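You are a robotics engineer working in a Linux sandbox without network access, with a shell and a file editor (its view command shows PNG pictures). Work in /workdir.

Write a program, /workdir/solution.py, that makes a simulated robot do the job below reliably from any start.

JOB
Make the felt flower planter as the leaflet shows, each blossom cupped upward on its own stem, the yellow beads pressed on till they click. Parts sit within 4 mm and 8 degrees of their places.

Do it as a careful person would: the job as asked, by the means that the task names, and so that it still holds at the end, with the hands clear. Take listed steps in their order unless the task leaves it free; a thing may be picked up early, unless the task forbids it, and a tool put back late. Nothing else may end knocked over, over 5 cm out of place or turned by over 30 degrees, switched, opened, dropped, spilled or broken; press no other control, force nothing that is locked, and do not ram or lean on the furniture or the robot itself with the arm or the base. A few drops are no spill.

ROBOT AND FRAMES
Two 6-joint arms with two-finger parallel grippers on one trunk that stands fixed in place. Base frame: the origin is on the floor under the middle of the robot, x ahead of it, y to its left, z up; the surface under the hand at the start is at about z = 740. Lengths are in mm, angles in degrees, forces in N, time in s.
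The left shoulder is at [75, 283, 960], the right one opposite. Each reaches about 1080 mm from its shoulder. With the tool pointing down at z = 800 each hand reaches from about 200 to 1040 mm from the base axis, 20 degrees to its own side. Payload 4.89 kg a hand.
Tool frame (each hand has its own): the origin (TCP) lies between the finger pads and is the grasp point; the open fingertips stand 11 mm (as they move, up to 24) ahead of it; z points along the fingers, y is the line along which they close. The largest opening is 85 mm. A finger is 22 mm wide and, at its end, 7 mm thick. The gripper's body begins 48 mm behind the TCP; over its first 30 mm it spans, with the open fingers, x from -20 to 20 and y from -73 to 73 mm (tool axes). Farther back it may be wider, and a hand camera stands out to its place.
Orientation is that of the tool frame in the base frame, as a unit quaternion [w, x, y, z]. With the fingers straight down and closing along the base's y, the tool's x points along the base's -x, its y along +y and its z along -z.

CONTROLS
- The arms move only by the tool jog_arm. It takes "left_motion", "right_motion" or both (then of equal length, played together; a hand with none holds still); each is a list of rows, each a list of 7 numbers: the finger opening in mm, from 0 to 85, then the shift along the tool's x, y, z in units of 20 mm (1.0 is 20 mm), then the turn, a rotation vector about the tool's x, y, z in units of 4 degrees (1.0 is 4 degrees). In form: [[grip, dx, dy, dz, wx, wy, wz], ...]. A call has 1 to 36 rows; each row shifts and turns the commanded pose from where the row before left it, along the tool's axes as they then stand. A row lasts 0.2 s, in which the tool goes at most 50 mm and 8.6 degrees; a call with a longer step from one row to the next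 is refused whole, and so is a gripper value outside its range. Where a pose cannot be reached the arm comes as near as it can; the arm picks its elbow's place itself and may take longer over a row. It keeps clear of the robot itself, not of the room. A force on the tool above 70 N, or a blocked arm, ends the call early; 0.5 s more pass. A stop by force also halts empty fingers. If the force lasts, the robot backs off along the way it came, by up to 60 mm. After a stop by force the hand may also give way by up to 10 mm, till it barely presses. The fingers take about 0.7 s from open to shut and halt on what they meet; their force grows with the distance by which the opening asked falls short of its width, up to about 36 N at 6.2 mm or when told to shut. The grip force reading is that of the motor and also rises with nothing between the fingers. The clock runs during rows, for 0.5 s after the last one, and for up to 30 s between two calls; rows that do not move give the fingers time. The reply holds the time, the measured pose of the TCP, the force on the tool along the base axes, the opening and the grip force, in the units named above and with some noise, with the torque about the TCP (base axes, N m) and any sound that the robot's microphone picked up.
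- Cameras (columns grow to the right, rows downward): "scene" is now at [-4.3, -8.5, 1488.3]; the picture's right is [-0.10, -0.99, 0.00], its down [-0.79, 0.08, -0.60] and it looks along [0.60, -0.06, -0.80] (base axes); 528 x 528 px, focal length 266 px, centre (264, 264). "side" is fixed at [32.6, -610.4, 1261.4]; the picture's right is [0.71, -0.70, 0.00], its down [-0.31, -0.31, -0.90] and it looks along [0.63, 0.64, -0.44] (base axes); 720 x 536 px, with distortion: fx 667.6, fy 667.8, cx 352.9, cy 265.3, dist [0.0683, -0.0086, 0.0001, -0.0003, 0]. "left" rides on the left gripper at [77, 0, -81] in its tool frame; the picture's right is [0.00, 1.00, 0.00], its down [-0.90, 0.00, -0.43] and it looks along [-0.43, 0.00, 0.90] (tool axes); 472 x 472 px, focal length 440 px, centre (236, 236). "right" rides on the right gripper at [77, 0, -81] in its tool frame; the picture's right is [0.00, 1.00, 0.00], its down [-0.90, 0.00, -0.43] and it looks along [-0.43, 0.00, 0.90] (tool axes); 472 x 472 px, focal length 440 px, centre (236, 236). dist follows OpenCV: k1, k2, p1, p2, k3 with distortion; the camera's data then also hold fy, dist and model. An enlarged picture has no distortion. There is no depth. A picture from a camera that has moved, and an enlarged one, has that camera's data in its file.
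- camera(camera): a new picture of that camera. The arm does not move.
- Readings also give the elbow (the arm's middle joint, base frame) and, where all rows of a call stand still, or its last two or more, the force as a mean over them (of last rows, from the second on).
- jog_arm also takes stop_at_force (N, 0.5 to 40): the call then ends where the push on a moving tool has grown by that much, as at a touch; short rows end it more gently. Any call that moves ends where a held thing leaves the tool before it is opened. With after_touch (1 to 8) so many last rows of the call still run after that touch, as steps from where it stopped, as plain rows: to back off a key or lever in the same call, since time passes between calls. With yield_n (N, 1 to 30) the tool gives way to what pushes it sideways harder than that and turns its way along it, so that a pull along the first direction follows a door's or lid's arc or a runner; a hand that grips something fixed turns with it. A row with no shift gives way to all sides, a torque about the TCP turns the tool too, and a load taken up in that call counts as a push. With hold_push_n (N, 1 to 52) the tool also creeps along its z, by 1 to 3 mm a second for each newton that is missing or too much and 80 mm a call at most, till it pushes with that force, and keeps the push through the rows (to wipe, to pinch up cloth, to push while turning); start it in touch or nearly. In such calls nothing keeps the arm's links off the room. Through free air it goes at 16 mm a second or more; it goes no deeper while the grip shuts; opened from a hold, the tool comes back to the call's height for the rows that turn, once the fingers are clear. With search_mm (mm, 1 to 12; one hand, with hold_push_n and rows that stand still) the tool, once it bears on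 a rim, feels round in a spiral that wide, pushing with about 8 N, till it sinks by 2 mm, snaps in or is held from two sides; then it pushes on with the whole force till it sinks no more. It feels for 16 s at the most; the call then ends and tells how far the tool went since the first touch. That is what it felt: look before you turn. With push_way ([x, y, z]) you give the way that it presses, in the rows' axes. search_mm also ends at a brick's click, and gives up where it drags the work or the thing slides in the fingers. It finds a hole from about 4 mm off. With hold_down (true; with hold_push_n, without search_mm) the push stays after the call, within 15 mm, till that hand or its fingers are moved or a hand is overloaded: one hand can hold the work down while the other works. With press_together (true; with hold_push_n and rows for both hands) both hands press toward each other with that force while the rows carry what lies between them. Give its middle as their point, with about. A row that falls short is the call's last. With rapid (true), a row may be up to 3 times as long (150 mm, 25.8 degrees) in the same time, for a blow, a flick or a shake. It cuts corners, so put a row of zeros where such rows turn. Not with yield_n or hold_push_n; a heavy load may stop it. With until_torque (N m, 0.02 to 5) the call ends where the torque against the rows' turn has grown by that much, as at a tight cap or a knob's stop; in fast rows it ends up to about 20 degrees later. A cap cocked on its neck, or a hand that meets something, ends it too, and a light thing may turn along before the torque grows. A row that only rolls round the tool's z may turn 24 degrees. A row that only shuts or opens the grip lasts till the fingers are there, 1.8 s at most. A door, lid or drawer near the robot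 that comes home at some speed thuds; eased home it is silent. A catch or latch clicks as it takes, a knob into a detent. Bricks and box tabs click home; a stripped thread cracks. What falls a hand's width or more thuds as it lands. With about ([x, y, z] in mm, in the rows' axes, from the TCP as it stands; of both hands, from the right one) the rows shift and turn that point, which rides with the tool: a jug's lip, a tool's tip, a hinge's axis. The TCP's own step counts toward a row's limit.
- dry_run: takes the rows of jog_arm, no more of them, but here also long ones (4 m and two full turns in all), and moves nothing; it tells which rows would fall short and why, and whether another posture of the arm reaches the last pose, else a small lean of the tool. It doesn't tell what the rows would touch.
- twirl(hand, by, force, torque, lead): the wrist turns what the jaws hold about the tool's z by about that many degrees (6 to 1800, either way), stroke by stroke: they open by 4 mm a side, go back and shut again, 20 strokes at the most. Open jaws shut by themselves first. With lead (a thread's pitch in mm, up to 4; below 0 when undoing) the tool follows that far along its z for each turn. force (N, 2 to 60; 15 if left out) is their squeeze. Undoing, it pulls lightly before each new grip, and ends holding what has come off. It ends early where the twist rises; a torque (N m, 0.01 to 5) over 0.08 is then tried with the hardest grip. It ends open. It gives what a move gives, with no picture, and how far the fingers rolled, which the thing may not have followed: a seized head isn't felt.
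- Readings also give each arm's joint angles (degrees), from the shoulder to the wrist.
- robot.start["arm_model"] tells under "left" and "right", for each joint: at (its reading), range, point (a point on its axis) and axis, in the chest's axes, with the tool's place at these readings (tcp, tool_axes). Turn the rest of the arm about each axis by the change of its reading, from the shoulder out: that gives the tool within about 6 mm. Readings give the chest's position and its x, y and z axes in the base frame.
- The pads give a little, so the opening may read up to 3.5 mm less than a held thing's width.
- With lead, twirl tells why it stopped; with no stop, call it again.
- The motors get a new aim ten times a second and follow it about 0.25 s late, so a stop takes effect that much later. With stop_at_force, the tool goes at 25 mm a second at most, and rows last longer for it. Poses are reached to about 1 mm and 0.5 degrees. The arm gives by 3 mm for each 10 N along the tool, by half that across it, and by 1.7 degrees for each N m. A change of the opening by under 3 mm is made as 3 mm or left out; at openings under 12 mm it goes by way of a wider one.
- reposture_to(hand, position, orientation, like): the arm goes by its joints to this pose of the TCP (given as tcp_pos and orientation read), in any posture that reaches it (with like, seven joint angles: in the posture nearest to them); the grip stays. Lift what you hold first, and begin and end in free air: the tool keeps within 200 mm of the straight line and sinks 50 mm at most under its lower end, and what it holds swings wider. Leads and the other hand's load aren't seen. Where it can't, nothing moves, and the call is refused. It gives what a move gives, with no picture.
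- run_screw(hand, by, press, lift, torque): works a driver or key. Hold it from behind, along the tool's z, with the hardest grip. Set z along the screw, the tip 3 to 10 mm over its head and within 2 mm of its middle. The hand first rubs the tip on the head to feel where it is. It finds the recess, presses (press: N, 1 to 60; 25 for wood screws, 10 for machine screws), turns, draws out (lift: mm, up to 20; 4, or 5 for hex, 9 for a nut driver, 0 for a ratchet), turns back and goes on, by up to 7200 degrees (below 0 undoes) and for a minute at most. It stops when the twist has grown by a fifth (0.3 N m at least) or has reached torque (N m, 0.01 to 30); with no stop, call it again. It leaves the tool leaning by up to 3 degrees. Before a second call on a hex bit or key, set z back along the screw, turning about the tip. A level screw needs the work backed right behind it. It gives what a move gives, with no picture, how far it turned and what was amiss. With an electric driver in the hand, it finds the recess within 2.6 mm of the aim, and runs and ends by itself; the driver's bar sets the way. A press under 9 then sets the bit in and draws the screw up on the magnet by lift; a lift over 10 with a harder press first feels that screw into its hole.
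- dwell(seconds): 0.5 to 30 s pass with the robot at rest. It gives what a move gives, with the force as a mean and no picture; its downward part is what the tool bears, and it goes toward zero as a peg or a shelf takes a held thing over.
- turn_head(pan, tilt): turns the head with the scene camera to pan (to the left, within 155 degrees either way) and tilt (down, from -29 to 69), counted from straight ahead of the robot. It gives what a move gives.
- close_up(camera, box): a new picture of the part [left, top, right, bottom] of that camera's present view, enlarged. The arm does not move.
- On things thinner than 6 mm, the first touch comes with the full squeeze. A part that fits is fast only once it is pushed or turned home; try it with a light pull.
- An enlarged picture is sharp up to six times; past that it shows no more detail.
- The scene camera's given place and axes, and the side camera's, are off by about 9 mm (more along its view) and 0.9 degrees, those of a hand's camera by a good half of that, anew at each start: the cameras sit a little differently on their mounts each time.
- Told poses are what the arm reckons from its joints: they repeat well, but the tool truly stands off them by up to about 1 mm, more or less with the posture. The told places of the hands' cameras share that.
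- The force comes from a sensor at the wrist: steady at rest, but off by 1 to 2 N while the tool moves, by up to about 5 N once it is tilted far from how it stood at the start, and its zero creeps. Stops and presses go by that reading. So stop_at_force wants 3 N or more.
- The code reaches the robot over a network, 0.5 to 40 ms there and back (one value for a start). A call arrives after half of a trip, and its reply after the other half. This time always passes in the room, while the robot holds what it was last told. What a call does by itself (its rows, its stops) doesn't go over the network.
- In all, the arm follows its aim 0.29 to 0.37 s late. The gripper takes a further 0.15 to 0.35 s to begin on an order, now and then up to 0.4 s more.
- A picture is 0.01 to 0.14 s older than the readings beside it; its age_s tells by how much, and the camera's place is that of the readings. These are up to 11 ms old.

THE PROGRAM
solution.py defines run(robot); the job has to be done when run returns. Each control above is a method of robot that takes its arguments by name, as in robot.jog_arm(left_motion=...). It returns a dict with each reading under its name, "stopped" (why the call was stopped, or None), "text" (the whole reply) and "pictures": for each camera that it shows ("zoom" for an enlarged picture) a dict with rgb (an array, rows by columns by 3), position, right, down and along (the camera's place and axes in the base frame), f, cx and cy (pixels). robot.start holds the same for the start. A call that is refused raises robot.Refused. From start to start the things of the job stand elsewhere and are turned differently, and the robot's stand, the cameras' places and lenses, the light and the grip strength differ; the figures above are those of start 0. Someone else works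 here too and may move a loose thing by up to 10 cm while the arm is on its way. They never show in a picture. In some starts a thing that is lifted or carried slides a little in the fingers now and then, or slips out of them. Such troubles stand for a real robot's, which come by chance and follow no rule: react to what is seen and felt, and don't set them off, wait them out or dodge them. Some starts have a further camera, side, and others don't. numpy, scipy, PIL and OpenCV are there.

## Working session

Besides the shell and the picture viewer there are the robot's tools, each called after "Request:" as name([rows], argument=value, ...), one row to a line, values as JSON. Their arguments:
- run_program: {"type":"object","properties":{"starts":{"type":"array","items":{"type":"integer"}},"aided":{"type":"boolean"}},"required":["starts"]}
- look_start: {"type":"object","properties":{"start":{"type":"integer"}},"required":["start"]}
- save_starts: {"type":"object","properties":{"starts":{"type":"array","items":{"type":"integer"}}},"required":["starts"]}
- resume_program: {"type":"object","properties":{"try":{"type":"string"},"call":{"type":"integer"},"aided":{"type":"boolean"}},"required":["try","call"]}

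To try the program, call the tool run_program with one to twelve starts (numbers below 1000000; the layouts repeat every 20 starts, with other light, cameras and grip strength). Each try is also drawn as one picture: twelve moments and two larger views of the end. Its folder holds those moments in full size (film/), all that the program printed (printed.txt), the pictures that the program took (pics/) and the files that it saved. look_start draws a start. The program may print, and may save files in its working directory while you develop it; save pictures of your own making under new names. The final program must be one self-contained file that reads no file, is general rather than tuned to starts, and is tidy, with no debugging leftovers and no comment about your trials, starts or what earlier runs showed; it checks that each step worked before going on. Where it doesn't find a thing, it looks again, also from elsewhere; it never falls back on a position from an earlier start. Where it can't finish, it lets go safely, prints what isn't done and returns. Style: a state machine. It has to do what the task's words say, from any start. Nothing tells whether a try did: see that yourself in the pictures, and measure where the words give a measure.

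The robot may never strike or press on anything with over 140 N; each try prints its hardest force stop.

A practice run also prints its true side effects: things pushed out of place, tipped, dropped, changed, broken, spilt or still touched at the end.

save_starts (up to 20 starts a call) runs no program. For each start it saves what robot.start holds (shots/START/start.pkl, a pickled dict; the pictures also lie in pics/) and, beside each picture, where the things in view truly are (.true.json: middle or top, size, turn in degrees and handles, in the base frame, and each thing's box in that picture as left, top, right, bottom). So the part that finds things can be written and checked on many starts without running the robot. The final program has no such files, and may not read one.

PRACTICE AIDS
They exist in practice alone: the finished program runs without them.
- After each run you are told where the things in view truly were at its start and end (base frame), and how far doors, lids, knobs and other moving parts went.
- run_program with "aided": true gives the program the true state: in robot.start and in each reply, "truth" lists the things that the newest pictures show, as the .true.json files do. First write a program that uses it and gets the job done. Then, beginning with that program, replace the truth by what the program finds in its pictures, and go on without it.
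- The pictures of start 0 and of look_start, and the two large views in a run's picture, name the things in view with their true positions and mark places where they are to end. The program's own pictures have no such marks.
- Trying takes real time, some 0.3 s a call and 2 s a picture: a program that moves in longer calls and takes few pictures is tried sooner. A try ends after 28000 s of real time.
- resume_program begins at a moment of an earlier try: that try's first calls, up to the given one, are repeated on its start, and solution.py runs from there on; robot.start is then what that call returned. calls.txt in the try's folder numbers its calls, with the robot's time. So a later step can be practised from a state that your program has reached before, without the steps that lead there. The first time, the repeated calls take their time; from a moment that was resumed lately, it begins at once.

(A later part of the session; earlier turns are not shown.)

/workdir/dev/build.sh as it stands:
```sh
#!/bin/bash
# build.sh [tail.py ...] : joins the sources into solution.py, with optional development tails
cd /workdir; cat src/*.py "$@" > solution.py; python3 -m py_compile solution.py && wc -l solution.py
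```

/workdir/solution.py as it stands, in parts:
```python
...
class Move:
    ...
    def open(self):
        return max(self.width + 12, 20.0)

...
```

```bash
cd /workdir; cat src/g_job.py
```

```text
# ---------------------------------------------------------------------------------------------
# The job, as a state machine
# ---------------------------------------------------------------------------------------------

TRIES = 14
TOUCH = 4.0
LOOK_HEIGHT = 55.0
PRESS_FORCES = (16, 24, 32, 42, 52)
# Fingers that hold a small blossom or a bead would bear on the cup below before the part is home.
LEFT_SHORT = {'small': 2.5, 'bead': 6.0}
# How far back from its hole or pin, and how far above it, a part is held for aiming.
HOVER = {'leaf': (10, 14), 'stem': (10, 14), 'large': (28, 30), 'small': (22, 26), 'bead': (12, 18)}
# Where to try next, along the tool's x and y, after a part has missed its hole or pin.
NUDGES = ((0, 0), (0, 0), (-1.5, 0), (1.5, 0), (0, 1.5), (0, -1.5))

# A stance is the tool's (yaw, tilt). Of a group of them, the first that is clear and within reach is taken.
# Calibration: where along the planter the camera is aimed, from how far, and in which stances.
CALIBRATION_VIEWS = ((0, 300, ((0, 0), (0, -12), (0, 12))),
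                     (-50, 190, ((85, 0), (85, -12), (85, 12), (85, 24))),
                     (-70, 190, ((0, 25), (40, 25), (-40, 25), (0, 12), (0, 0))),
                     (70, 190, ((0, -22), (-40, -22), (40, -22), (0, -12))),
                     (50, 190, ((-85, 0), (-85, -12), (-85, 12), (-85, 24))))
SURVEY_STANCES = (((0, 10), (0, 0), (0, -12), (0, 20)), ((90, 15), (-90, 15), (60, 0), (-60, 0)))
SIDE_STANCES = (((75, 0), (55, 0), (100, 10)), ((-75, 0), (-55, 0), (-100, 10)),
                ((0, -5), (0, 8), (0, -15)), ((0, 45), (0, 32), (150, 5), (-150, 5)))
# Middles of the survey pictures and spots for setting things down, in the kit's frame.
SURVEY = ((60, -220), (60, 30), (40, -450), (-140, -220), (40, 260), (-140, 30), (-140, -450), (-140, 260), (40, 480))
SPARE_SPOTS = [(x, y) for x in (-135, -175) for y in range(-280, 281, 40)]


class State(Enum):
    FIND_KIT = auto()
    CALIBRATE = auto()
    CHOOSE = auto()
    SEARCH = auto()
    LOCATE = auto()
    PICK = auto()
    SET_DOWN = auto()
    AIM = auto()
    INSERT = auto()
    PRESS = auto()
    VERIFY = auto()
    RECOVER = auto()
    FINISH = auto()
    END = auto()


class Job:
    """Each state is the method of its name, which returns the next state."""

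    def __init__(self, robot):
        self.robot = robot
        self.arms = [Arm(robot, 'right'), Arm(robot, 'left')]
        self.parts = parts_in_order()
        self.kit = self.part = self.plan = self.entry = None
        self.leaflet_foot = LEAFLET_FEET[0]
        self.tries = Counter()      # for each part, how often it had to be tried afresh or set aside
        self.misses = 0             # how often aiming or fitting has failed in the present grip
        self.random = np.random.default_rng(0)

    def run(self):
        state = State.FIND_KIT
        while state is not State.END:
            try:
                state = getattr(self, state.name.lower())()
            except (Trouble, self.robot.Refused) as trouble:
                print(f'{self.part or "kit"}: {trouble}')
                self.tries[self.part] += 1
                state = State.RECOVER if self.tries[self.part] < 2 * TRIES else State.END
        missing = [str(part) for part in self.parts if not part.done]
        print('Not done: ' + ', '.join(missing) if missing else 'The planter is finished.')

    # Moving and measuring ---------------------------------------------------------------------

    @property
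    def arm(self):
        """The arm at work; the other one is parked."""
        return self.arms[0]

    def placed(self, *but):
        """The parts whose places are known and that aren't in the hand."""
        return [part for part in self.parts if part.frame is not None and part.rests != 'hand' and part not in but]

    def room(self, *without):
        return Room(self.kit, [part.points() for part in self.placed(*without)], self.leaflet_foot)

    def go(self, arm, target):
        if arm is not self.arm:
            self.arm.follow(self.room().route(self.arm, self.arm.parking))
            self.arms.reverse()
        arm.follow(self.room().route(arm, target))

    def face(self, point, distance, stances, arms=None):
        """Points a hand's camera at the point, from farther off if need be. Tells whether that could be done."""
        room = self.room()
        arms = arms or sorted(self.arms, key=lambda arm: length(point - place(arm.parking)) - 250 * (arm is self.arm))
        for farther, arm, (yaw, tilt) in itertools.product((0, 60, 120), arms, stances):
            tool = aimed(arm, point, distance + farther, yaw, tilt)
            if room.for_arm(arm, tool) > 15 and room.reaches(arm, tool):
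                self.go(arm, tool)
                return True
        return False

    def hiders(self, view, part, middle):
        """The hand, its load and what stands between the camera and the part's middle."""
        pieces = [piece for other in self.placed(part) for piece in other.pieces()]
        tops = [carry(self.kit, corners((*low[:2], high[2]), high)) for low, high in FIXTURES[:3]]
        return (self.arm.hiders() + [top for top in tops if top[0, 2] > middle[2]]
                + [piece for piece in pieces if view.depth(piece.mean(0)) < view.depth(middle) - 10])

    def measure(self, part, prior, spread, pivot=None, reach=4.0):
        """Looks at a part that isn't in the hand and fits its pose."""
        shape = part.seen_shape()
        view = self.arm.look(carry(prior, shape.points), margin=reach + 3)
        hiders = self.hiders(view, part, carry(prior, shape.middle))
        return fit_shape([(view, hiders)], shape, prior, spread, pivot, reach=reach)

    def home(self, part, like=None):
        """The part's frame in its place, of its look-alike turns the one nearest to that of like."""
        home = self.kit @ part.goal
        if like is None:
            return home
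        spin = heading(like) - heading(home)
        return home @ turn(Z * (spin - wrap(spin, part.period) if part.period else spin))

    def off_home(self, part):
        """How far the part is from its place: the larger shift of its two ends, and the turn."""
        home, ends = self.home(part, part.frame), np.outer((0, part.shape.top), Z)
        shifts = np.linalg.norm(carry(part.frame, ends) - carry(home, ends), axis=1)
        return shifts.max(), length(rotation_vector(inverse(home) @ part.frame))

    def let_go(self):
        arm = self.arm
        arm.load.frame, arm.load = arm.tool @ arm.hold, None
        arm.set_grip(self.plan.move.release)

    # Getting ready ----------------------------------------------------------------------------

    def find_kit(self):
        for arm in self.arms:
            arm.move(arm.parking)
        for pan, tilt in ((0, 50), (25, 55), (-25, 55), (0, 35)):
            self.robot.turn_head(pan=pan, tilt=tilt)
            picture = self.robot.camera(camera='scene')['pictures']['scene']
            view = View(picture, told_frame(picture), light_cast(picture['rgb']))
            kit = match_kit(view, np.array([620.0, 0.0, 783.0]), (300, 400), 4)
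            if kit is not None:
                box = view.box(carry(kit, corners((-90, -340, BOARD_TOP), (170, 340, 100))), 10)
                picture = self.robot.close_up(camera='scene', box=box)['pictures']['zoom']
                view = View(picture, told_frame(picture), view.cast)
                self.kit = match_kit(view, place(kit), (40, 40), 2)
            if self.kit is not None:
                sort_holders(view, self.kit, self.parts)
                return State.CALIBRATE
        raise Trouble('the head camera does not see it')

    def shoot_holes(self, arm, view, kit):
        """Close pictures of the pairs of holes that the view shows, as (tool pose, view, eyelets) shots."""
        fingers, shots = view.cover(arm.hiders()), []
        for column in range(4):
            rims = {number: carry(kit, ring(8) + HOLES[number]) for number in (column, column + 4)}
            pixels = {number: view.project(rim) for number, rim in rims.items()}
            numbers = [number for number, rim in pixels.items()
                       if view.shows(rim).all() and not view.lookup(fingers, rim).any()]
            if numbers:
                close = arm.look(np.vstack([rims[number] for number in numbers]))
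                shots.append((arm.tool, close, eyelet_pixels(close, kit, numbers)))
        return shots

    def calibrate(self):
        """Finds how a hand's camera sits, and where the planter stands, from several views of the holes."""
        arm = next(arm for arm in self.arms if not arm.calibrated)
        kit, series = self.kit, []
        for y, distance, stances in CALIBRATION_VIEWS:
            if self.face(carry(kit, Y * y), distance, stances, [arm]):
                view = arm.look()
                matched = match_holes(view, kit, 25 if series else 50)
                if matched is not None:
                    kit = kit if series else matched
                    series.append(self.shoot_holes(arm, view, matched))
        if sum(sum(len(eyelets) for _, _, eyelets in shots) > 1 for shots in series) < 4:
            raise Trouble(f'the {arm.name} camera does not see the holes well')
        mount, kit, error = solve_mount(sum(series, []), arm.mount, kit)
        if error > 0.8:
            raise Trouble(f'the views of the {arm.name} camera do not agree')
        arm.mount, arm.calibrated = mount, True
        if all(each.calibrated for each in self.arms):
            arm.bias = self.kit @ inverse(kit)
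            arm.aim = arm.bias @ arm.aim
            return State.CHOOSE
        for part in self.placed():
            part.frame = kit @ inverse(self.kit) @ part.frame
        self.kit = kit
        return State.CALIBRATE

    # Finding a part ---------------------------------------------------------------------------

    def choose(self):
        """A part that was lost, else the leaflet's next. Awkward beads are set aside before the stems go in."""
        waiting = [part for part in self.parts if not part.done]
        if not waiting or max(self.tries.values(), default=0) > TRIES:
            return State.FINISH
        lost = (part for part in waiting if part.frame is None and part.last_seen is not None)
        awkward = (part for part in waiting if waiting[0].kind != 'leaf' and part.kind == 'bead' and not self.handy(part))
        part = self.part = next(itertools.chain(lost, awkward, waiting))
        if part.frame is None:
            return State.SEARCH
        if part.rests != 'fitted':
            return State.LOCATE
        self.face(part.middle(), 200, sum(SIDE_STANCES[2::-1], ()))
        return State.PRESS if part.kind == 'bead' and not part.clicked else State.VERIFY

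    def handy(self, bead):
        """Whether the bead stands upright where it can be picked once the flowers are up."""
        if bead.frame is None or bead.rests == 'fitted':
            return bead.frame is not None
        flowers = [carry(self.home(part), part.shape.points) for part in self.parts]
        room = Room(self.kit, flowers + [part.points() for part in self.placed(bead)], LEAFLET_FEET[0])
        move = moves_upright(bead, self.home(bead))[0]
        stands = rate_stands(room, move.sources, move.hold, move.open + 4)
        return lean(bead.frame) < 10 and any(room.reaches_down(arm, tool) for _, tool, _ in stands for arm in self.arms)

    def search(self):
        """Looks where the part was last seen, then over the table, nearest first."""
        part = self.part
        lost = [other for other in self.parts if other.frame is None and (other is part or other.kind == 'bead' == part.kind)]
        middles = [carry(self.kit, (x, y, BOARD_TOP)) for x, y in SURVEY]
        if part.last_seen is not None:
            last = np.r_[part.last_seen[:2], middles[0][2]]
            middles = sorted(middles + [last], key=lambda middle: length(middle - last))
        for stances, middle in itertools.product(SURVEY_STANCES, middles):
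            for arm in self.arms:
                arm.grip = 85.0
            if self.face(middle, 380, stances):
                sightings = sightings_in(self.arm.look(), self.kit, part, self.placed(), self.arm.hiders())
                for first in sorted(sightings, key=lambda each: length(each.spot - middle))[:len(lost) + 2]:
                    if lost and self.examine(lost[0], first):
                        self.found(lost.pop(0))
            if not lost:
                break
        if part.frame is None:
            raise Trouble('it is nowhere to be seen')
        return State.CHOOSE

    def found(self, part):
        """Tells from where a part was found whether it is in its place after all."""
        shift_off, turn_off = self.off_home(part)
        part.rests = 'fitted' if shift_off < 7 and turn_off < 12 else 'loose'
        part.done = part.rests == 'fitted' and (part.clicked if part.kind == 'bead' else shift_off < 3.5 and turn_off < 6)

    def sight(self, part, points, first):
        """The patch in a picture of the points that shows the same thing as the first sighting, or None."""
        view = self.arm.look(points, margin=0.7 * part.shape.size + 14)

        def mismatch(sighting):
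            middle = crossing(first, sighting)
            height = middle[2] - first.spot[2]
            return first.misses(middle) + 0.01 * height if -20 < height < 200 else np.inf

        best = min(sightings_in(view, self.kit, part, self.placed(), self.arm.hiders()), key=mismatch, default=None)
        if best is None or mismatch(best) > 3 + 0.15 * part.shape.size:
            return None
        best.hiders = self.hiders(view, part, crossing(first, best))
        return best

    def examine(self, part, first):
        """Finds the pose of what a distant sighting shows, from several sides. Tells whether it is the part."""
        points, sightings = first.over_spot((0, 50, 150)), []
        order = sorted(SIDE_STANCES[:2], key=lambda stances: abs(stances[0][0] - yaw_of(self.arm.aim)))
        for stances in (order[0], SIDE_STANCES[2], order[1], SIDE_STANCES[3])[::1]:
            if len(sightings) == (1 if part.kind == 'bead' else 3):
                break
            if not self.face(np.median(points, axis=0), 240, stances):
                continue
            seen = self.sight(part, points, first)
            if seen and len(points) > 1 and angle_between(seen.ray, first.ray) > 12:
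                points = crossing(first, seen)[None]
                seen = self.sight(part, points, first)
            if seen and len(points) == 1:
                sightings.append(seen)
        if part.kind == 'bead' and sightings:
            part.frame = self.bead_pose(part, sightings[0], sightings[0].over_spot([points[0, 2] - sightings[0].spot[2]])[0])
        elif len(sightings) > 1 and (fit := fit_loose(sightings, part, self.random)).share > 0.48:
            part.frame = settled(self.kit, part, fit.frame)
        return part.frame is not None

    def bead_pose(self, bead, sighting, middle):
        """Fits the bead and looks at one of its ends to tell which has the hole."""
        fit = fit_bead(sighting, self.kit, bead, middle)
        if not fit.good:
            return None
        frame, along = hole_down(sighting.view, fit.frame), wrap(bearing(fit.frame[:3, 2]), 180)
        for yaw in (along, np.clip(wrap(along + 180), -150, 150)):
            if frame is None and self.face(middle, 190, ((yaw, -12), (yaw, -4))):
                view = self.arm.look(middle[None], margin=16)
                sights = [(view, self.hiders(view, bead, middle))]
                again = fit_shape(sights, bead.shape, fit.frame, (3, 3, 0.1, 2, 2, 8), reach=6)
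                frame = hole_down(view, again.frame) if again.good else None
        return frame

    # Taking a part ----------------------------------------------------------------------------

    def spare_spots(self, part):
        room = self.room(part)
        spots = [self.kit @ shift(x, y, TABLE_TOP) for x, y in SPARE_SPOTS]
        spots = [spot for spot in spots if room.tree.query(place(spot))[0] > 50 + part.shape.size / 2]
        return sorted(spots, key=lambda spot: length(place(spot) - part.middle()))[:9:3]

    def options(self, part, room):
        """Lists of moves, the best first: straight to its place if its turn has come, else to a spare spot."""
        due = part is next(other for other in self.parts if not other.done)
        home = raised(self.home(part), LEFT_SHORT.get(part.kind, 0))
        if due and lean(part.frame) < (20 if part.blossom else 10):
            yield moves_upright(part, home)
        moves = holds(part, room)
        if due and part.kind in ('leaf', 'stem'):
            yield moves_tilted(part, moves, home)
        yield moves_aside(part, moves, self.spare_spots(part))

    def make_plan(self, part):
        """Allows less for the leaflet, and at last lets the fingers brush a cup under the part, till there is a way."""
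        def cups_under(frame):
            return [other for other in self.placed(part)
                    if other.blossom and other.rests == 'fitted' and length(other.middle() - place(frame)) < 30]

        brushed = [[]] * len(LEAFLET_FEET) + [cups_under(part.frame)]
        for self.leaflet_foot, cups in zip(LEAFLET_FEET + LEAFLET_FEET[:1], brushed):
            pick_room = self.room(part, *cups)
            for moves in self.options(part, pick_room):
                # The cup under a small blossom or a bead in its place is allowed for in LEFT_SHORT.
                if plan := plan_transfer(self.arms, pick_room, self.room(part, *cups_under(self.home(part))), moves):
                    return plan
        raise Trouble('neither hand can get at it')

    def locate(self):
        """Plans the grasp, and measures the part again from just above it."""
        part = self.part
        plan = self.plan = self.make_plan(part)
        plan.arm.grip = plan.move.open
        self.go(plan.arm, raised(plan.pick, LOOK_HEIGHT))
        rooted = part.kind in ('leaf', 'stem') and part.rests != 'loose'
        turnable = bool(part.period) or 10 < lean(part.frame) < 170
        tilt = 0.0 if part.rests == 'loose' and lean(part.frame) < 3 else 1.5
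        fit = self.measure(part, plan.source, (2, 2, 0.3, tilt, tilt, 5 * turnable), np.zeros(3) if rooted else None)
        if not fit.good:
            part.lose()
            raise Trouble('it is not where it was')
        gripped = carry(inverse(plan.move.hold), Z * tip_reach(plan.move.width))
        yaw = rotation_vector(fit.frame @ inverse(plan.source))[2] * turnable
        stand = turn(Z * yaw) @ pose(axes=plan.source[:3, :3])
        moved = (carry(fit.frame, gripped) - carry(plan.source, gripped)) * (1, 1, 0)
        part.frame = plan.source = pose(carry(plan.source, gripped) + moved - carry(stand, gripped)) @ stand
        return State.PICK

    def pick(self):
        arm, part, plan = self.arm, self.part, self.plan
        # Where the pads have only a low rim to meet, their tips go right down to the surface.
        down = raised(plan.pick, -0.8 * (part.rests == 'loose' and part.kind != 'bead'))
        over = raised(down, arm.aim[2, 3] - down[2, 3])
        if arm.follow(between(arm.aim, over, 5) + between(over, down, 5), TOUCH) and arm.tool[2, 3] > down[2, 3] + 3:
            raise Trouble('the fingers met something on the way down')
        arm.set_grip(plan.move.shut)
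        if not arm.grip + 1 < arm.opening < plan.move.width + 3:
            raise Trouble(f'the fingers closed to {arm.opening} mm')
        arm.load, arm.width, arm.hold = part, plan.move.width, inverse(arm.tool) @ part.frame
        arm.hold[1, 3] = plan.move.hold[1, 3]
        part.rests, self.misses = 'hand', 0
        arm.move(raised(arm.aim, part.travel + 10), 10)
        return State.AIM if plan.move.home else State.SET_DOWN

    def set_down(self):
        """Puts the held part on a spare spot, from where it is taken afresh."""
        arm, part = self.arm, self.part
        self.tries[part] += 1
        if self.plan.move.home:
            part.frame = arm.tool @ arm.hold
            held = Move([raised(part.frame, 60)], [], arm.hold, arm.width)
            plan = plan_transfer([arm], self.room(), self.room(), moves_aside(part, [held], self.spare_spots(part)))
            if plan is None:
                raise Trouble('there is no spot to put it down')
            self.plan = plan
        put = self.plan.goal @ inverse(arm.hold)
        self.go(arm, raised(put, 15))
        arm.move(raised(put, -0.5), 3, TOUCH)
        self.let_go()
        part.lose()
        arm.move(arm.aim @ shift(z=-50), 15)
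        return State.CHOOSE

    # Fitting a part ---------------------------------------------------------------------------

    def aim(self):
        """Measures the part in the hand, and its hole or pin, in one picture."""
        arm, part = self.arm, self.part
        entry = pose(carry(self.home(part), Z * part.travel), self.plan.goal[:3, :3])
        back, up = HOVER[part.kind]
        hover = entry @ inverse(arm.hold)
        hover = pose(Z * up - back * unit(hover[:3, 0] * (1, 1, 0))) @ hover
        room = self.room()
        self.go(arm, next((tool for by in range(0, 80, 8) if room.for_arm(arm, tool := raised(hover, by)) > 8), hover))
        shape = part.held_shape(arm.opening)
        foot = carry(arm.tool @ arm.hold, shape.points[shape.points[:, 2] < 80])
        view = arm.look(np.vstack([foot, carry(entry, lathe((0, 8), (-12, 8)))]), 25 if self.misses else 6)
        self.measure_hold(view, shape)
        self.entry = pose((*self.measure_mouth(view, entry)[:2], entry[2, 3]), entry[:3, :3])
        return State.INSERT

    def measure_hold(self, view, shape):
        """Fits the part in the fingers. If it isn't where it was, it is sought where it may have slid or swung to."""
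        arm, part = self.arm, self.part
        pads = arm.tool @ shift(z=tip_reach(arm.width) - 5)
        spread = 1.5, 0.5, 1.0 if part.blossom else 0.1, 1.0, 3.0, 2.0 * bool(part.period)
        held, best = arm.tool @ arm.hold, Fit(None)
        for swung, slid in itertools.product((0, -5, 5, -10, 10, -16, 16, -24, 24), (0, 7)):
            prior = shift(z=-slid) @ pads @ turn(Y * swung) @ inverse(pads) @ held
            fit = fit_shape([(view, arm.finger_fronts())], shape, prior, spread,
                            carry(inverse(prior), place(pads)), arm.tool[:3, :3], reach=5)
            best = fit if fit.share > best.share + 0.05 else best
            if best.share > 0.62:
                break
        if not best.good:
            raise Trouble('it is not seen in the fingers')
        arm.hold = inverse(arm.tool) @ best.frame

    def measure_mouth(self, view, entry):
        """Where the hole or the pin's top is. Both are known beforehand, so one that is hidden does no harm."""
        part, hiders = self.part, self.arm.hiders()
        if part.kind in ('leaf', 'stem'):
            eyelet = eyelet_shape(part.column + 4 * (part.kind == 'stem'))
            fit = fit_shape([(view, hiders)], eyelet, entry, (1.5, 1.5, 0.1, 0, 0, 0), reach=3)
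            return place(fit.frame if fit.good else entry)
        stem = next(stem for stem in self.parts if stem.kind == 'stem' and stem.column == part.column)
        shape = stem_shape(stem.sort, stem.shape.top - (45 if part.kind == 'large' else part.travel))
        fit = fit_shape([(view, hiders)], shape, self.home(stem), (0.3, 0.3, 0.2, 1.2, 1.2, 0), np.zeros(3), reach=6)
        if not fit.good and not self.misses:
            raise Trouble('its stem is not seen')
        return carry(fit.frame if fit.good else stem.frame, Z * stem.shape.top)

    def insert(self):
        arm, part = self.arm, self.part
        entry = self.entry if part.period else pose(place(self.entry)) @ turn(Z * heading(arm.tool @ arm.hold))
        nudge = carry(turn(Z * yaw_of(arm.tool)), (*NUDGES[self.misses % len(NUDGES)], 0))
        at_mouth = pose(nudge) @ entry @ inverse(arm.hold)
        over, level = raised(at_mouth, 5), raised(at_mouth, arm.aim[2, 3] - at_mouth[2, 3])
        arm.follow(between(arm.aim, level, 15) + between(level, over, 10) + [over])
        arm.settle(over, place(arm.hold))
        arm.clicked = False
        depth = part.travel - LEFT_SHORT.get(part.kind, -1.0)
        touched = arm.move(raised(arm.aim, at_mouth[2, 3] - depth - arm.aim[2, 3]), 2, TOUCH)
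        reached = at_mouth[2, 3] - arm.tool[2, 3]
        if touched and reached < min(depth - 1, 4.5):
            # The touch tells how far the part stands out of the fingers, which one picture can't.
            if reached < -0.5:
                arm.hold = inverse(arm.tool) @ raised(arm.tool @ arm.hold, reached - 1)
            arm.move(raised(arm.aim, 8), 4)
            raise Trouble(f'it stopped {depth - reached:.0f} mm short')
        self.let_go()
        part.rests, part.clicked = 'fitted', arm.clicked
        arm.move(raised(arm.aim, LOOK_HEIGHT), 20)
        if lean(arm.tool) < 165:
            return State.CHOOSE
        return State.PRESS if part.kind == 'bead' and not part.clicked else State.VERIFY

    def press(self):
        """Pushes a bead home with the shut fingertips, harder and harder till it clicks."""
        arm, part = self.arm, self.part
        seat = carry(self.home(part), Z * 2.5)
        fit = self.measure(part, pose((*place(part.frame)[:2], seat[2])), (2, 2, 0.5, 2, 2, 0))
        if not fit.good:
            part.lose()
            raise Trouble('it has not stayed on its stem')
        part.frame, arm.clicked = fit.frame, False
        arm.set_grip(0)
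        on_top = tool_pose(carry(part.frame, Z * BEAD_HEIGHT) + Z * tip_reach(0), yaw_of(arm.aim))
        arm.move(raised(on_top, 6))
        arm.move(raised(on_top, -8), 2, TOUCH)
        arm.press(PRESS_FORCES, on_top)
        part.clicked, arm.grip = arm.clicked, 30.0
        arm.move(raised(on_top, LOOK_HEIGHT - 10), 10)
        if not part.clicked:
            part.lose()
            raise Trouble('it has not clicked')
        return State.VERIFY

    def verify(self):
        """Checks that the part sits in its place. One that sits badly is taken out and fitted again."""
        part = self.part
        spread = (0.4, 0.4, 2, 2, 2, 6) if part.kind in ('leaf', 'stem') else (2, 2, 1, 3, 3, 6)
        fit = self.measure(part, self.home(part, part.frame), spread, np.zeros(3), reach=5)
        if not fit.good:
            part.lose()
            raise Trouble('it is not seen in its place')
        part.frame = fit.frame
        shift_off, turn_off = self.off_home(part)
        if part.kind != 'bead' and (shift_off > 3.5 or turn_off > 6):
            print(f'{part}: it is {shift_off:.0f} mm and {turn_off:.0f} degrees off')
            self.tries[part] += 1
            return State.LOCATE if self.tries[part] <= TRIES else State.FINISH
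        part.done = True
        return State.CHOOSE

    # Ending and starting afresh ---------------------------------------------------------------

    def recover(self):
        arm = self.arm
        giving_up = self.tries[self.part] > TRIES
        if not all(each.calibrated for each in self.arms):
            self.kit = self.kit if any(each.calibrated for each in self.arms) or giving_up else None
            return State.FINISH if giving_up else State.FIND_KIT if self.kit is None else State.CALIBRATE
        if arm.load and arm.opening > arm.grip + 1:
            self.misses += 1
            go_on = self.plan.move.home and self.misses < len(NUDGES) and not giving_up
            return State.AIM if go_on else State.SET_DOWN
        if arm.load:
            self.note_fall()
        if self.plan and arm.grip < self.plan.move.release:
            arm.set_grip(self.plan.move.release)
        arm.move(raised(arm.aim, 50), 15)
        return State.CHOOSE

    def note_fall(self):
        """The load has left the fingers. It is sought, and the parts that it may have hit are checked again."""
        arm, part = self.arm, self.part
        part.frame, arm.load = arm.tool @ arm.hold, None
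        part.lose()
        uppermost = {(other.column, other.kind == 'leaf'): other for other in self.parts if other.done}
        for other in uppermost.values():
            if other.kind != 'bead' and length((other.middle() - part.last_seen)[:2]) < 90:
                other.done = False

    def finish(self):
        if self.kit is not None:
            self.arm.follow(self.room().route(self.arm, self.arm.parking))
        return State.END


def run(robot):
    Job(robot).run()
```

```bash
cd /workdir; cat dev/dbg.py dev/t1.py dev/t3.py dev/base.py dev/drops.py dev/mont.py; nproc; ls runs | tail -30
```

```text
# ---- development only ----
import os, time as _time, pickle as _pickle
np.set_printoptions(suppress=True, precision=2, linewidth=200)
_log = open('log.txt', 'w')
_J = {}
def L(*a):
    t = _J['t'] if 't' in _J else 0
    print(f'{t:7.1f}', *a, file=_log, flush=True)
_n = [0]
_fit = fit_shape
def fit_shape(sights, shape, prior, spread, pivot=None, axes=None, reach=4.0):
    r = _fit(sights, shape, prior, spread, pivot, axes, reach)
    if _J.get('state') == 'calibrate':
        return r
    if _J.get('state') == 'search' and not _J.get('all'):
        L(f'     hyp {r.share:.2f} {r.count} axis', r.frame[:3, 2], 'at', carry(r.frame, shape.middle))
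        return r
    view, hiders = sights[0]
    _n[0] += 1
    name = f"{_n[0]:03d}_{_J.get('state')}"
    img = np.ascontiguousarray(view.raw[:, :, ::-1]).copy()
    for fr, col in ((prior, (0, 0, 255)), (r.frame, (0, 255, 255))):
        pts, _, _ = outline(view, shape, fr, 5)
        hid = view.cover(hiders)
        px = view.project(carry(fr, pts))
        for p in px[view.lookup(hid, px) == 0] if len(px) else []:
            img[int(round(p[1])), int(round(p[0]))] = col
            if col[1]: cv2.circle(img, (int(round(p[0])), int(round(p[1]))), 1, col, -1)
    cv2.putText(img, f'{r.share:.2f} {r.count}', (4, 460), 0, 0.6, (255, 255, 0), 2)
    cv2.imwrite(name + '.jpg', img, [1, 85])
    if KEEP or not r.good:
        _pickle.dump(dict(views=[(dict(rgb=cv2.imencode('.png', v.raw)[1], f=v.focal, cx=v.centre[0] + .5, cy=v.centre[1] + .5), v.frame, v.cast, h) for v, h in sights],
                          shape=(shape.pieces, shape.colours, shape.marks), prior=prior, spread=spread, pivot=pivot, axes=axes, reach=reach), open(name + '.pkl', 'wb'))
    A = np.eye(3) if axes is None else axes
    c = shape.middle if pivot is None else pivot
    L('   fit', name, f'share {r.share:.2f} n {r.count}', 'd', A.T @ (carry(r.frame, c) - carry(prior, c)), 'rot', A.T @ rotation_vector(r.frame @ inverse(prior)), 'at', carry(r.frame, shape.middle))
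    return r
KEEP = True
_vinit = View.__init__
def _vi(self, picture, frame, cast):
    _vinit(self, picture, frame, cast); self.raw = np.array(picture['rgb'])
View.__init__ = _vi
_look = Arm.look
def _lk(self, points=None, margin=6.0):
    v = _look(self, points, margin)
    if points is None or _J.get('state') == 'search':
        _n[0] += 1
        name = f"{_n[0]:03d}_{_J.get('state')}_view"
        cv2.imwrite(name + '.png', v.raw[:, :, ::-1])
        _pickle.dump((dict(f=v.focal, cx=v.centre[0] + .5, cy=v.centre[1] + .5), v.frame, v.cast, self.tool, _J['job'].kit), open(name + '.pkl', 'wb'))
    return v
Arm.look = _lk
_jog = Arm.jog
def _jg(self, rows, **o):
    s = _jog(self, rows, **o)
    r = self.reply; _J['t'] = r['time']
    extra = [l for l in r['text'].split('\n') if not l.startswith(('left', 'right', 'chest', 'head', 'time', 'truth')) and l.strip()]
    L(f'      {self.name[0]} {len(rows)} {o or ""}', place(self.tool), f'yaw {yaw_of(self.tool):.1f} tilt {180 - lean(self.tool):.1f} open {self.opening} gf', r[self.name + '_finger_force'], 'F', r[self.name + '_force'], extra or '')
    return s
Arm.jog = _jg
_sm = solve_mount
def solve_mount(shots, mount, kit):
    r = _sm(shots, mount, kit)
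    L('   mount', place(inverse(mount) @ r[0]), rotation_vector(inverse(mount) @ r[0]), 'kit', place(r[1]), heading(r[1]), 'rms', r[2], [len(s[2]) for s in shots])
    return r
def _wrap(name):
    f = getattr(Job, name)
    def g(self):
        _J['state'] = name; _J['job'] = self
        L(name.upper(), self.part or '', f'cpu {_time.process_time():.0f}')
        if 'STOP' in globals() and STOP(self, name):
            return State.END
        try:
            return f(self)
        except Exception as e:
            L('   !!!', repr(e))
            raise
    setattr(Job, name, g)
for _s in State:
    if _s is not State.END: _wrap(_s.name.lower())
TRIES = 3

# drops parts on purpose and photographs them
Fit.good = property(lambda self: self.share > 0.45 and self.count >= 18)
def _save(job, name, v, extra):
    cv2.imwrite(name + '.png', v.raw[:, :, ::-1])
    _pickle.dump((dict(f=v.focal, cx=v.centre[0] + .5, cy=v.centre[1] + .5), v.frame, v.cast, job.arm.tool, job.kit), open(name + '.pkl', 'wb'))
    _pickle.dump(extra, open(name + '.x', 'wb'))
def _truth(job):
    job.robot.turn_head(pan=0, tilt=50)
    r = job.robot.camera(camera='scene')
    t = r['truth']
    return t['things'] if isinstance(t, dict) else t
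def _dump(job, name):
    _pickle.dump(dict(kit=job.kit, arms=[(a.name, a.mount, a.bias, a.grip, a.cast) for a in job.arms],
                      parts=[(p.frame, p.rests, p.last_seen, p.done) for p in job.parts]), open(name, 'wb'))
def _choose(self):
    rng = np.random.default_rng(int(abs(self.robot.start['right_tcp_pos'][0]) * 10))
    P = self.parts
    find = lambda k, s: next(p for p in P if p.kind == k and p.sort == s)
    todo = [P[3], P[1], find('small', 'white'), find('small', 'pink'), find('small', 'blue'), find('stem', 'long'), find('stem', 'short'), find('large', 'white'), find('large', 'purple'), find('large', 'blue')]
    sites = {}
    for part in todo:
        try:
            self.part = part
            for p in P: p.done = p is not part
            fr = [(p, p.rests) for p in P]
            self.make_plan = lambda part: plan_transfer(self.arms, self.room([part]), self.room([part]), moves_home(part, self.kit @ part.goal), 170 if part.kind == 'stem' else 100)
            self.locate(); self.pick()
            arm = self.arm
            side = np.sign(carry(inverse(self.kit), place(arm.tool))[1])
            if part.sort == 'white':
                xy = [(0, side * 70), (-125, side * 200), (-40, side * 100)][rng.integers(3)]
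            elif part.blossom:
                xy = [(-42 + rng.normal() * 5, side * rng.uniform(0, 130)), (42 + rng.normal() * 5, side * rng.uniform(0, 130)), (rng.uniform(-30, 30), side * (140 + rng.normal() * 5))][rng.integers(3)]
            else:
                xy = rng.uniform(-30, 100), side * rng.uniform(0, 150)
            foot = carry(self.kit, (*xy, rng.uniform(25, 50) if not part.blossom else rng.uniform(75, 125)))
            target = pose(foot - place(arm.tool @ arm.hold)) @ arm.tool
            self.go(arm, target)
            arm.load = None; part.frame = None; part.rests = 'loose'; part.last_seen = foot
            arm.set_grip(self.plan.move.open + 10)
            arm.move(raised(arm.aim, 60))
            L('dropped', part, xy)
        except Trouble as e:
            L('skip', part, e)
    for p in P: p.done = False
    self.arm.grip = 85
    self.arm.follow(self.room().route(self.arm, self.arm.parking))
    things = _truth(self)
    for t in things: L(t)
    known = [(i, p.frame) for i, p in enumerate(P) if p.frame is not None]
    loose = [t for t in things if min(length(p.middle() - t['centre']) for p in P if p.frame is not None) > 15]
    loose.sort(key=lambda t: -t['centre'][1] * (1 if self.arm.name == 'left' else -1))
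    for n, t in enumerate(loose):
        c = np.array(t['centre'], float)
        for k, st in enumerate((((0, 0), (0, -10), (0, 10)), ((100, 0), (70, 0)), ((-100, 0), (-70, 0)))):
            for a in self.arms: a.grip = 85
            if self.go_and_face(c, 280, st):
                v = _look(self.arm, c[None], 50 if 'stem' not in t['name'] else 90)
                _save(self, f'd{n:02d}_{k}', v, dict(truth=t, known=known, hiders=self.arm.hiders()))
    for n, xy in enumerate(((20, -130), (20, 130))):
        if self.go_and_face(carry(self.kit, (*xy, BOARD_TOP)), 380, SURVEY_STANCES[0]):
            _save(self, f's{n}', _look(self.arm), dict(truth=loose, known=known, hiders=self.arm.hiders()))
    _dump(self, 'job.pkl')
    return State.END
Job.choose = _choose
KEEP = False
import sys,pickle,glob,json,time
for _f in sorted(glob.glob('/workdir/src/*.py')): exec(compile(open(_f).read(),_f,'exec'))
np.set_printoptions(suppress=True,precision=2,linewidth=170)
def truth(i):
    t=json.load(open(f'/workdir/shots/{i}/pics/000_scene.true.json')); t=[x for x in t.values() if isinstance(x,list)][0]
    return np.array([e for e in t if e['name']=='large pink blossom'][0]['centre'])-[608,241,764]+[555,-50,783.3]
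def told(c): return pose(c['position'],np.c_[c['right'],c['down'],c['along']])
def load_fit(f):
    d=pickle.load(open(f,'rb')); sights=[]
    for p,fr,cast,h in d['views']:
        p=dict(p); p['rgb']=cv2.imdecode(p['rgb'],1); v=View(p,fr,cast); v.raw=p['rgb']; sights.append((v,h))
    d['sights']=sights; d['shape']=Shape(*d['shape']); return d
def refit(d,shape=None,**kw):
    a=dict(prior=d['prior'],spread=d['spread'],pivot=d['pivot'],axes=d['axes'],reach=d['reach']); a.update(kw)
    shape=shape or d['shape']
    r=fit_shape(d['sights'],shape,**a)
    A=np.eye(3) if a['axes'] is None else a['axes']; c=shape.middle if a['pivot'] is None else a['pivot']
    return r,A.T@(carry(r.frame,c)-carry(a['prior'],c)),A.T@rotation_vector(r.frame@inverse(a['prior']))
def draw(view,shape,frame,hiders=(),up=1):
    img=cv2.resize(np.ascontiguousarray(view.raw[:,:,::-1]),None,fx=up,fy=up,interpolation=cv2.INTER_CUBIC)
    pts,_,_=outline(view,shape,frame,5); px=view.project(carry(frame,pts))
    for p in px[view.lookup(view.cover(hiders),px)==0]:
        q=np.round((p+.5)*up-.5).astype(int); cv2.circle(img,tuple(q.tolist()),1,(0,0,255),-1)
    return img
def load_view(f):
    p,fr,cast,tool,kit=pickle.load(open(f[:-4]+'.pkl','rb')); p['rgb']=cv2.imread(f[:-4]+'.png')[:,:,::-1].copy()
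    v=View(p,fr,cast); v.raw=p['rgb']; v.tool=tool; v.kit=kit; return v
from base import *
import ast
def cases(s, run='013'):
    d=f'/workdir/runs/{run}_start{s}'
    for n in range(12):
        fs=sorted(glob.glob(f'{d}/d{n:02d}_?.png'))
        if not fs: continue
        views=[load_view(f) for f in fs]
        for v,f in zip(views,fs): v.x=pickle.load(open(f[:-4]+'.x','rb'))
        t=views[0].x['truth']; w=t['name'].split()
        kind,sort=('leaf','') if w[1]=='leaf' else ('stem',w[0]) if w[1]=='stem' else (w[0],w[1])
        P=parts_in_order()
        for i,fr in views[0].x['known']: P[i].frame=fr; P[i].rests='holder'
        yield n,Part(kind,sort,0),t,views,[p for p in P if p.frame is not None]
import sys,cv2,numpy as np,os
def mont(paths,out,cols=4,size=472,rot=False):
    ims=[]
    for p in paths:
        x=cv2.imread(p) if isinstance(p,str) else p
        s=size/max(x.shape[:2]); x=cv2.resize(x,None,fx=s,fy=s,interpolation=cv2.INTER_AREA if s<1 else cv2.INTER_CUBIC)
        if rot: x=x[::-1,::-1].copy()
        y=np.zeros((size,size,3),np.uint8); y[:x.shape[0],:x.shape[1]]=x[:size,:size]
        if isinstance(p,str): cv2.putText(y,os.path.basename(p)[:-4],(4,14),0,0.5,(0,0,255),1)
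        ims.append(y)
    while len(ims)%cols: ims.append(np.zeros_like(ims[0]))
    cv2.imwrite(out,np.vstack([np.hstack(ims[i:i+cols]) for i in range(0,len(ims),cols)]))
if __name__=='__main__':
    a=sys.argv[1:]; rot='-r' in a; a=[x for x in a if x!='-r']
    mont(a[2:],'/workdir/dev/m.png',int(a[0]),int(a[1]),rot)
2
004_start1
004_start10
004_start11
004_start12
004_start2
004_start3
004_start4
004_start5
004_start6
004_start7
004_start8
004_start9
005_start0
006_start0
007_start0
008_start0
009_start0
010_start0
011_start1
011_start11
011_start5
011_start9
012_start1
012_start11
012_start5
012_start9
013_start13
013_start15
013_start2
013_start7
```

```bash
cd /workdir; sed -i 's/SIDE_STANCES\[3\])\[::1\]:/SIDE_STANCES[3]):/' src/g_job.py
cat > dev/undefined.py <<'EOF'
import ast,builtins,sys,re
src=open('/workdir/solution.py').read(); t=ast.parse(src)
defined=set(dir(builtins)); used={}
for n in ast.walk(t):
    if isinstance(n,(ast.FunctionDef,ast.ClassDef)): defined.add(n.name)
    elif isinstance(n,ast.arg): defined.add(n.arg)
    elif isinstance(n,ast.alias): defined.add((n.asname or n.name).split('.')[0])
    elif isinstance(n,ast.ExceptHandler) and n.name: defined.add(n.name)
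    elif isinstance(n,ast.Name):
        if isinstance(n.ctx,ast.Store): defined.add(n.id)
        else: used.setdefault(n.id,n.lineno)
print('undefined',{k:v for k,v in used.items() if k not in defined})
words=re.findall(r'\w+',src)
from collections import Counter
c=Counter(words)
print('once',[k for k in defined-set(dir(builtins)) if c[k]==1])
attrs={n.attr for n in ast.walk(t) if isinstance(n,ast.Attribute) and isinstance(n.ctx,ast.Store)}
loads={n.attr for n in ast.walk(t) if isinstance(n,ast.Attribute) and isinstance(n.ctx,ast.Load)}
print('attrs never read',attrs-loads)
print('attrs read not defined here',sorted(loads-attrs-defined))
print('long',[i+1 for i,l in enumerate(src.split('\n')) if len(l)>120])
EOF
dev/build.sh; python3 dev/undefined.py; dev/build.sh dev/dbg.py
```

```text
1819 solution.py
undefined {}
once ['search', '__post_init__', 'find_kit', 'locate', 'finish', 'choose', 'verify', 'set_down', 'recover', 'insert', 'calibrate', '__str__']
attrs never read set()
attrs read not defined here ['GaussianBlur', 'INTER_LINEAR', 'MORPH_CLOSE', 'MORPH_ELLIPSE', 'MORPH_OPEN', 'Refused', 'Rodrigues', 'T', 'add', 'allclose', 'append', 'arange', 'arctan2', 'argmax', 'argmin', 'argwhere', 'array', 'as_matrix', 'as_rotvec', 'asarray', 'ascontiguousarray', 'astype', 'bincount', 'broadcast_arrays', 'c_', 'ceil', 'chain', 'clip', 'close_up', 'concatenate', 'connectedComponents', 'convexHull', 'copy', 'cov', 'cross', 'cumsum', 'default_rng', 'degrees', 'dilate', 'eigvalsh', 'exp', 'eye', 'fillConvexPoly', 'flatnonzero', 'float32', 'from_matrix', 'from_quat', 'full', 'fun', 'geomspace', 'get', 'getStructuringElement', 'gradient', 'hypot', 'inf', 'int32', 'isin', 'islice', 'items', 'jog_arm', 'join', 'linalg', 'linspace', 'log', 'lower', 'maximum', 'mean', 'median', 'minimum',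 'morphologyEx', 'moveaxis', 'ndarray', 'norm', 'ones', 'outer', 'partition', 'percentile', 'pi', 'pinv', 'pop', 'product', 'ptp', 'query', 'query_ball_point', 'r_', 'radians', 'ravel', 'reduce', 'remap', 'reshape', 'reverse', 'roll', 'searchsorted', 'sqrt', 'stack', 'take_along_axis', 'tanh', 'tobytes', 'tolist', 'turn_head', 'uint8', 'unravel_index', 'values', 'vstack', 'where', 'zeros']
long [339, 756, 952, 1101, 1187, 1485, 1507, 1530, 1563]
1901 solution.py
```

Request:
run_program(starts=[11])

```text
start 11: the program ran to its end; ended at 490 s after 289 calls; force stops 0; side effects: none; picture: runs/014_start11/film.png
truly, at the start (base frame, mm): short stem middle [790.0, 160.0, 802.0], turned -90.0 degrees; felt leaf middle [790.0, -60.0, 786.0], turned -90.0 degrees; large purple blossom middle [620.0, 141.0, 764.0], turned -90.0 degrees; small white blossom middle [690.0, -429.0, 764.0], turned -90.0 degrees; long stem middle [790.0, 112.0, 819.0], turned -90.0 degrees; felt leaf middle [790.0, -120.0, 786.0], turned -90.0 degrees; large pink blossom middle [708.0, 141.0, 764.0], turned -90.0 degrees; small purple blossom middle [615.0, -351.0, 764.0], turned -90.0 degrees; short stem middle [790.0, 16.0, 802.0], turned -90.0 degrees; felt leaf middle [790.0, -180.0, 786.0], turned -90.0 degrees; large blue blossom middle [620.0, 53.0, 764.0], turned -90.0 degrees; small pink blossom middle [690.0, -351.0, 764.0], turned -90.0 degrees; long stem middle [790.0, 64.0, 819.0], turned -90.0 degrees; felt leaf middle [790.0, -240.0, 786.0], turned -90.0 degrees; large white blossom middle [708.0, 53.0, 764.0], turned -90.0 degrees; small blue blossom middle [615.0, -429.0, 764.0], turned -90.0 degrees
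truly, at the end (base frame, mm): short stem middle [673.0, -45.0, 816.0], turned -90.0 degrees; felt leaf middle [633.0, -45.0, 804.0], turned -90.0 degrees; large purple blossom middle [673.0, -47.0, 858.0], turned -90.0 degrees; small white blossom middle [690.0, -429.0, 764.0], turned -90.0 degrees; long stem middle [673.0, -115.0, 833.0], turned -90.0 degrees; felt leaf middle [633.0, -115.0, 804.0], turned -90.0 degrees; large pink blossom middle [708.0, 141.0, 764.0], turned -90.0 degrees; small purple blossom middle [615.0, -351.0, 764.0], turned -90.0 degrees; short stem middle [673.0, -185.0, 816.0], turned -90.0 degrees; felt leaf middle [633.0, -185.0, 804.0], turned -90.0 degrees; large blue blossom middle [520.0, 48.0, 745.0], turned -84.0 degrees; small pink blossom middle [690.0, -351.0, 764.0], turned -90.0 degrees; long stem middle [673.0, -255.0, 833.0], turned -90.0 degrees; felt leaf middle [633.0, -255.0, 804.0], turned -90.0 degrees; large white blossom middle [708.0, 53.0, 764.0], turned -90.0 degrees; small blue blossom middle [615.0, -429.0, 764.0], turned -90.0 degrees
large blue blossom of flower 3: the left arm has no clear way
large blue blossom of flower 3: the left arm has no clear way
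large blue blossom of flower 3: the left arm has no clear way
large blue blossom of flower 3: the left arm has no clear way
large blue blossom of flower 3: the left arm has no clear way
large blue blossom of flower 3: the left arm has no clear way
large blue blossom of flower 3: the left arm has no clear way
large blue blossom of flower 3: the left arm has no clear way
large blue blossom of flower 3: the left arm has no clear way
large blue blossom of flower 3: the left arm has no clear way
large blue blossom of flower 3: the left arm has no clear way
large blue blossom of flower 3: the left arm has no clear way
large blue blossom of flower 3: the left arm has no clear way
Not done: large blue blossom of flower 3, large pink blossom of flower 2, large white blossom of flower 4, small white blossom of flower 1, small pink blossom of flower 3, small purple blossom of flower 2, small blue blossom of flower 4, bead of flower 1, bead of flower 3, bead of flower 2, bead of flower 4
```

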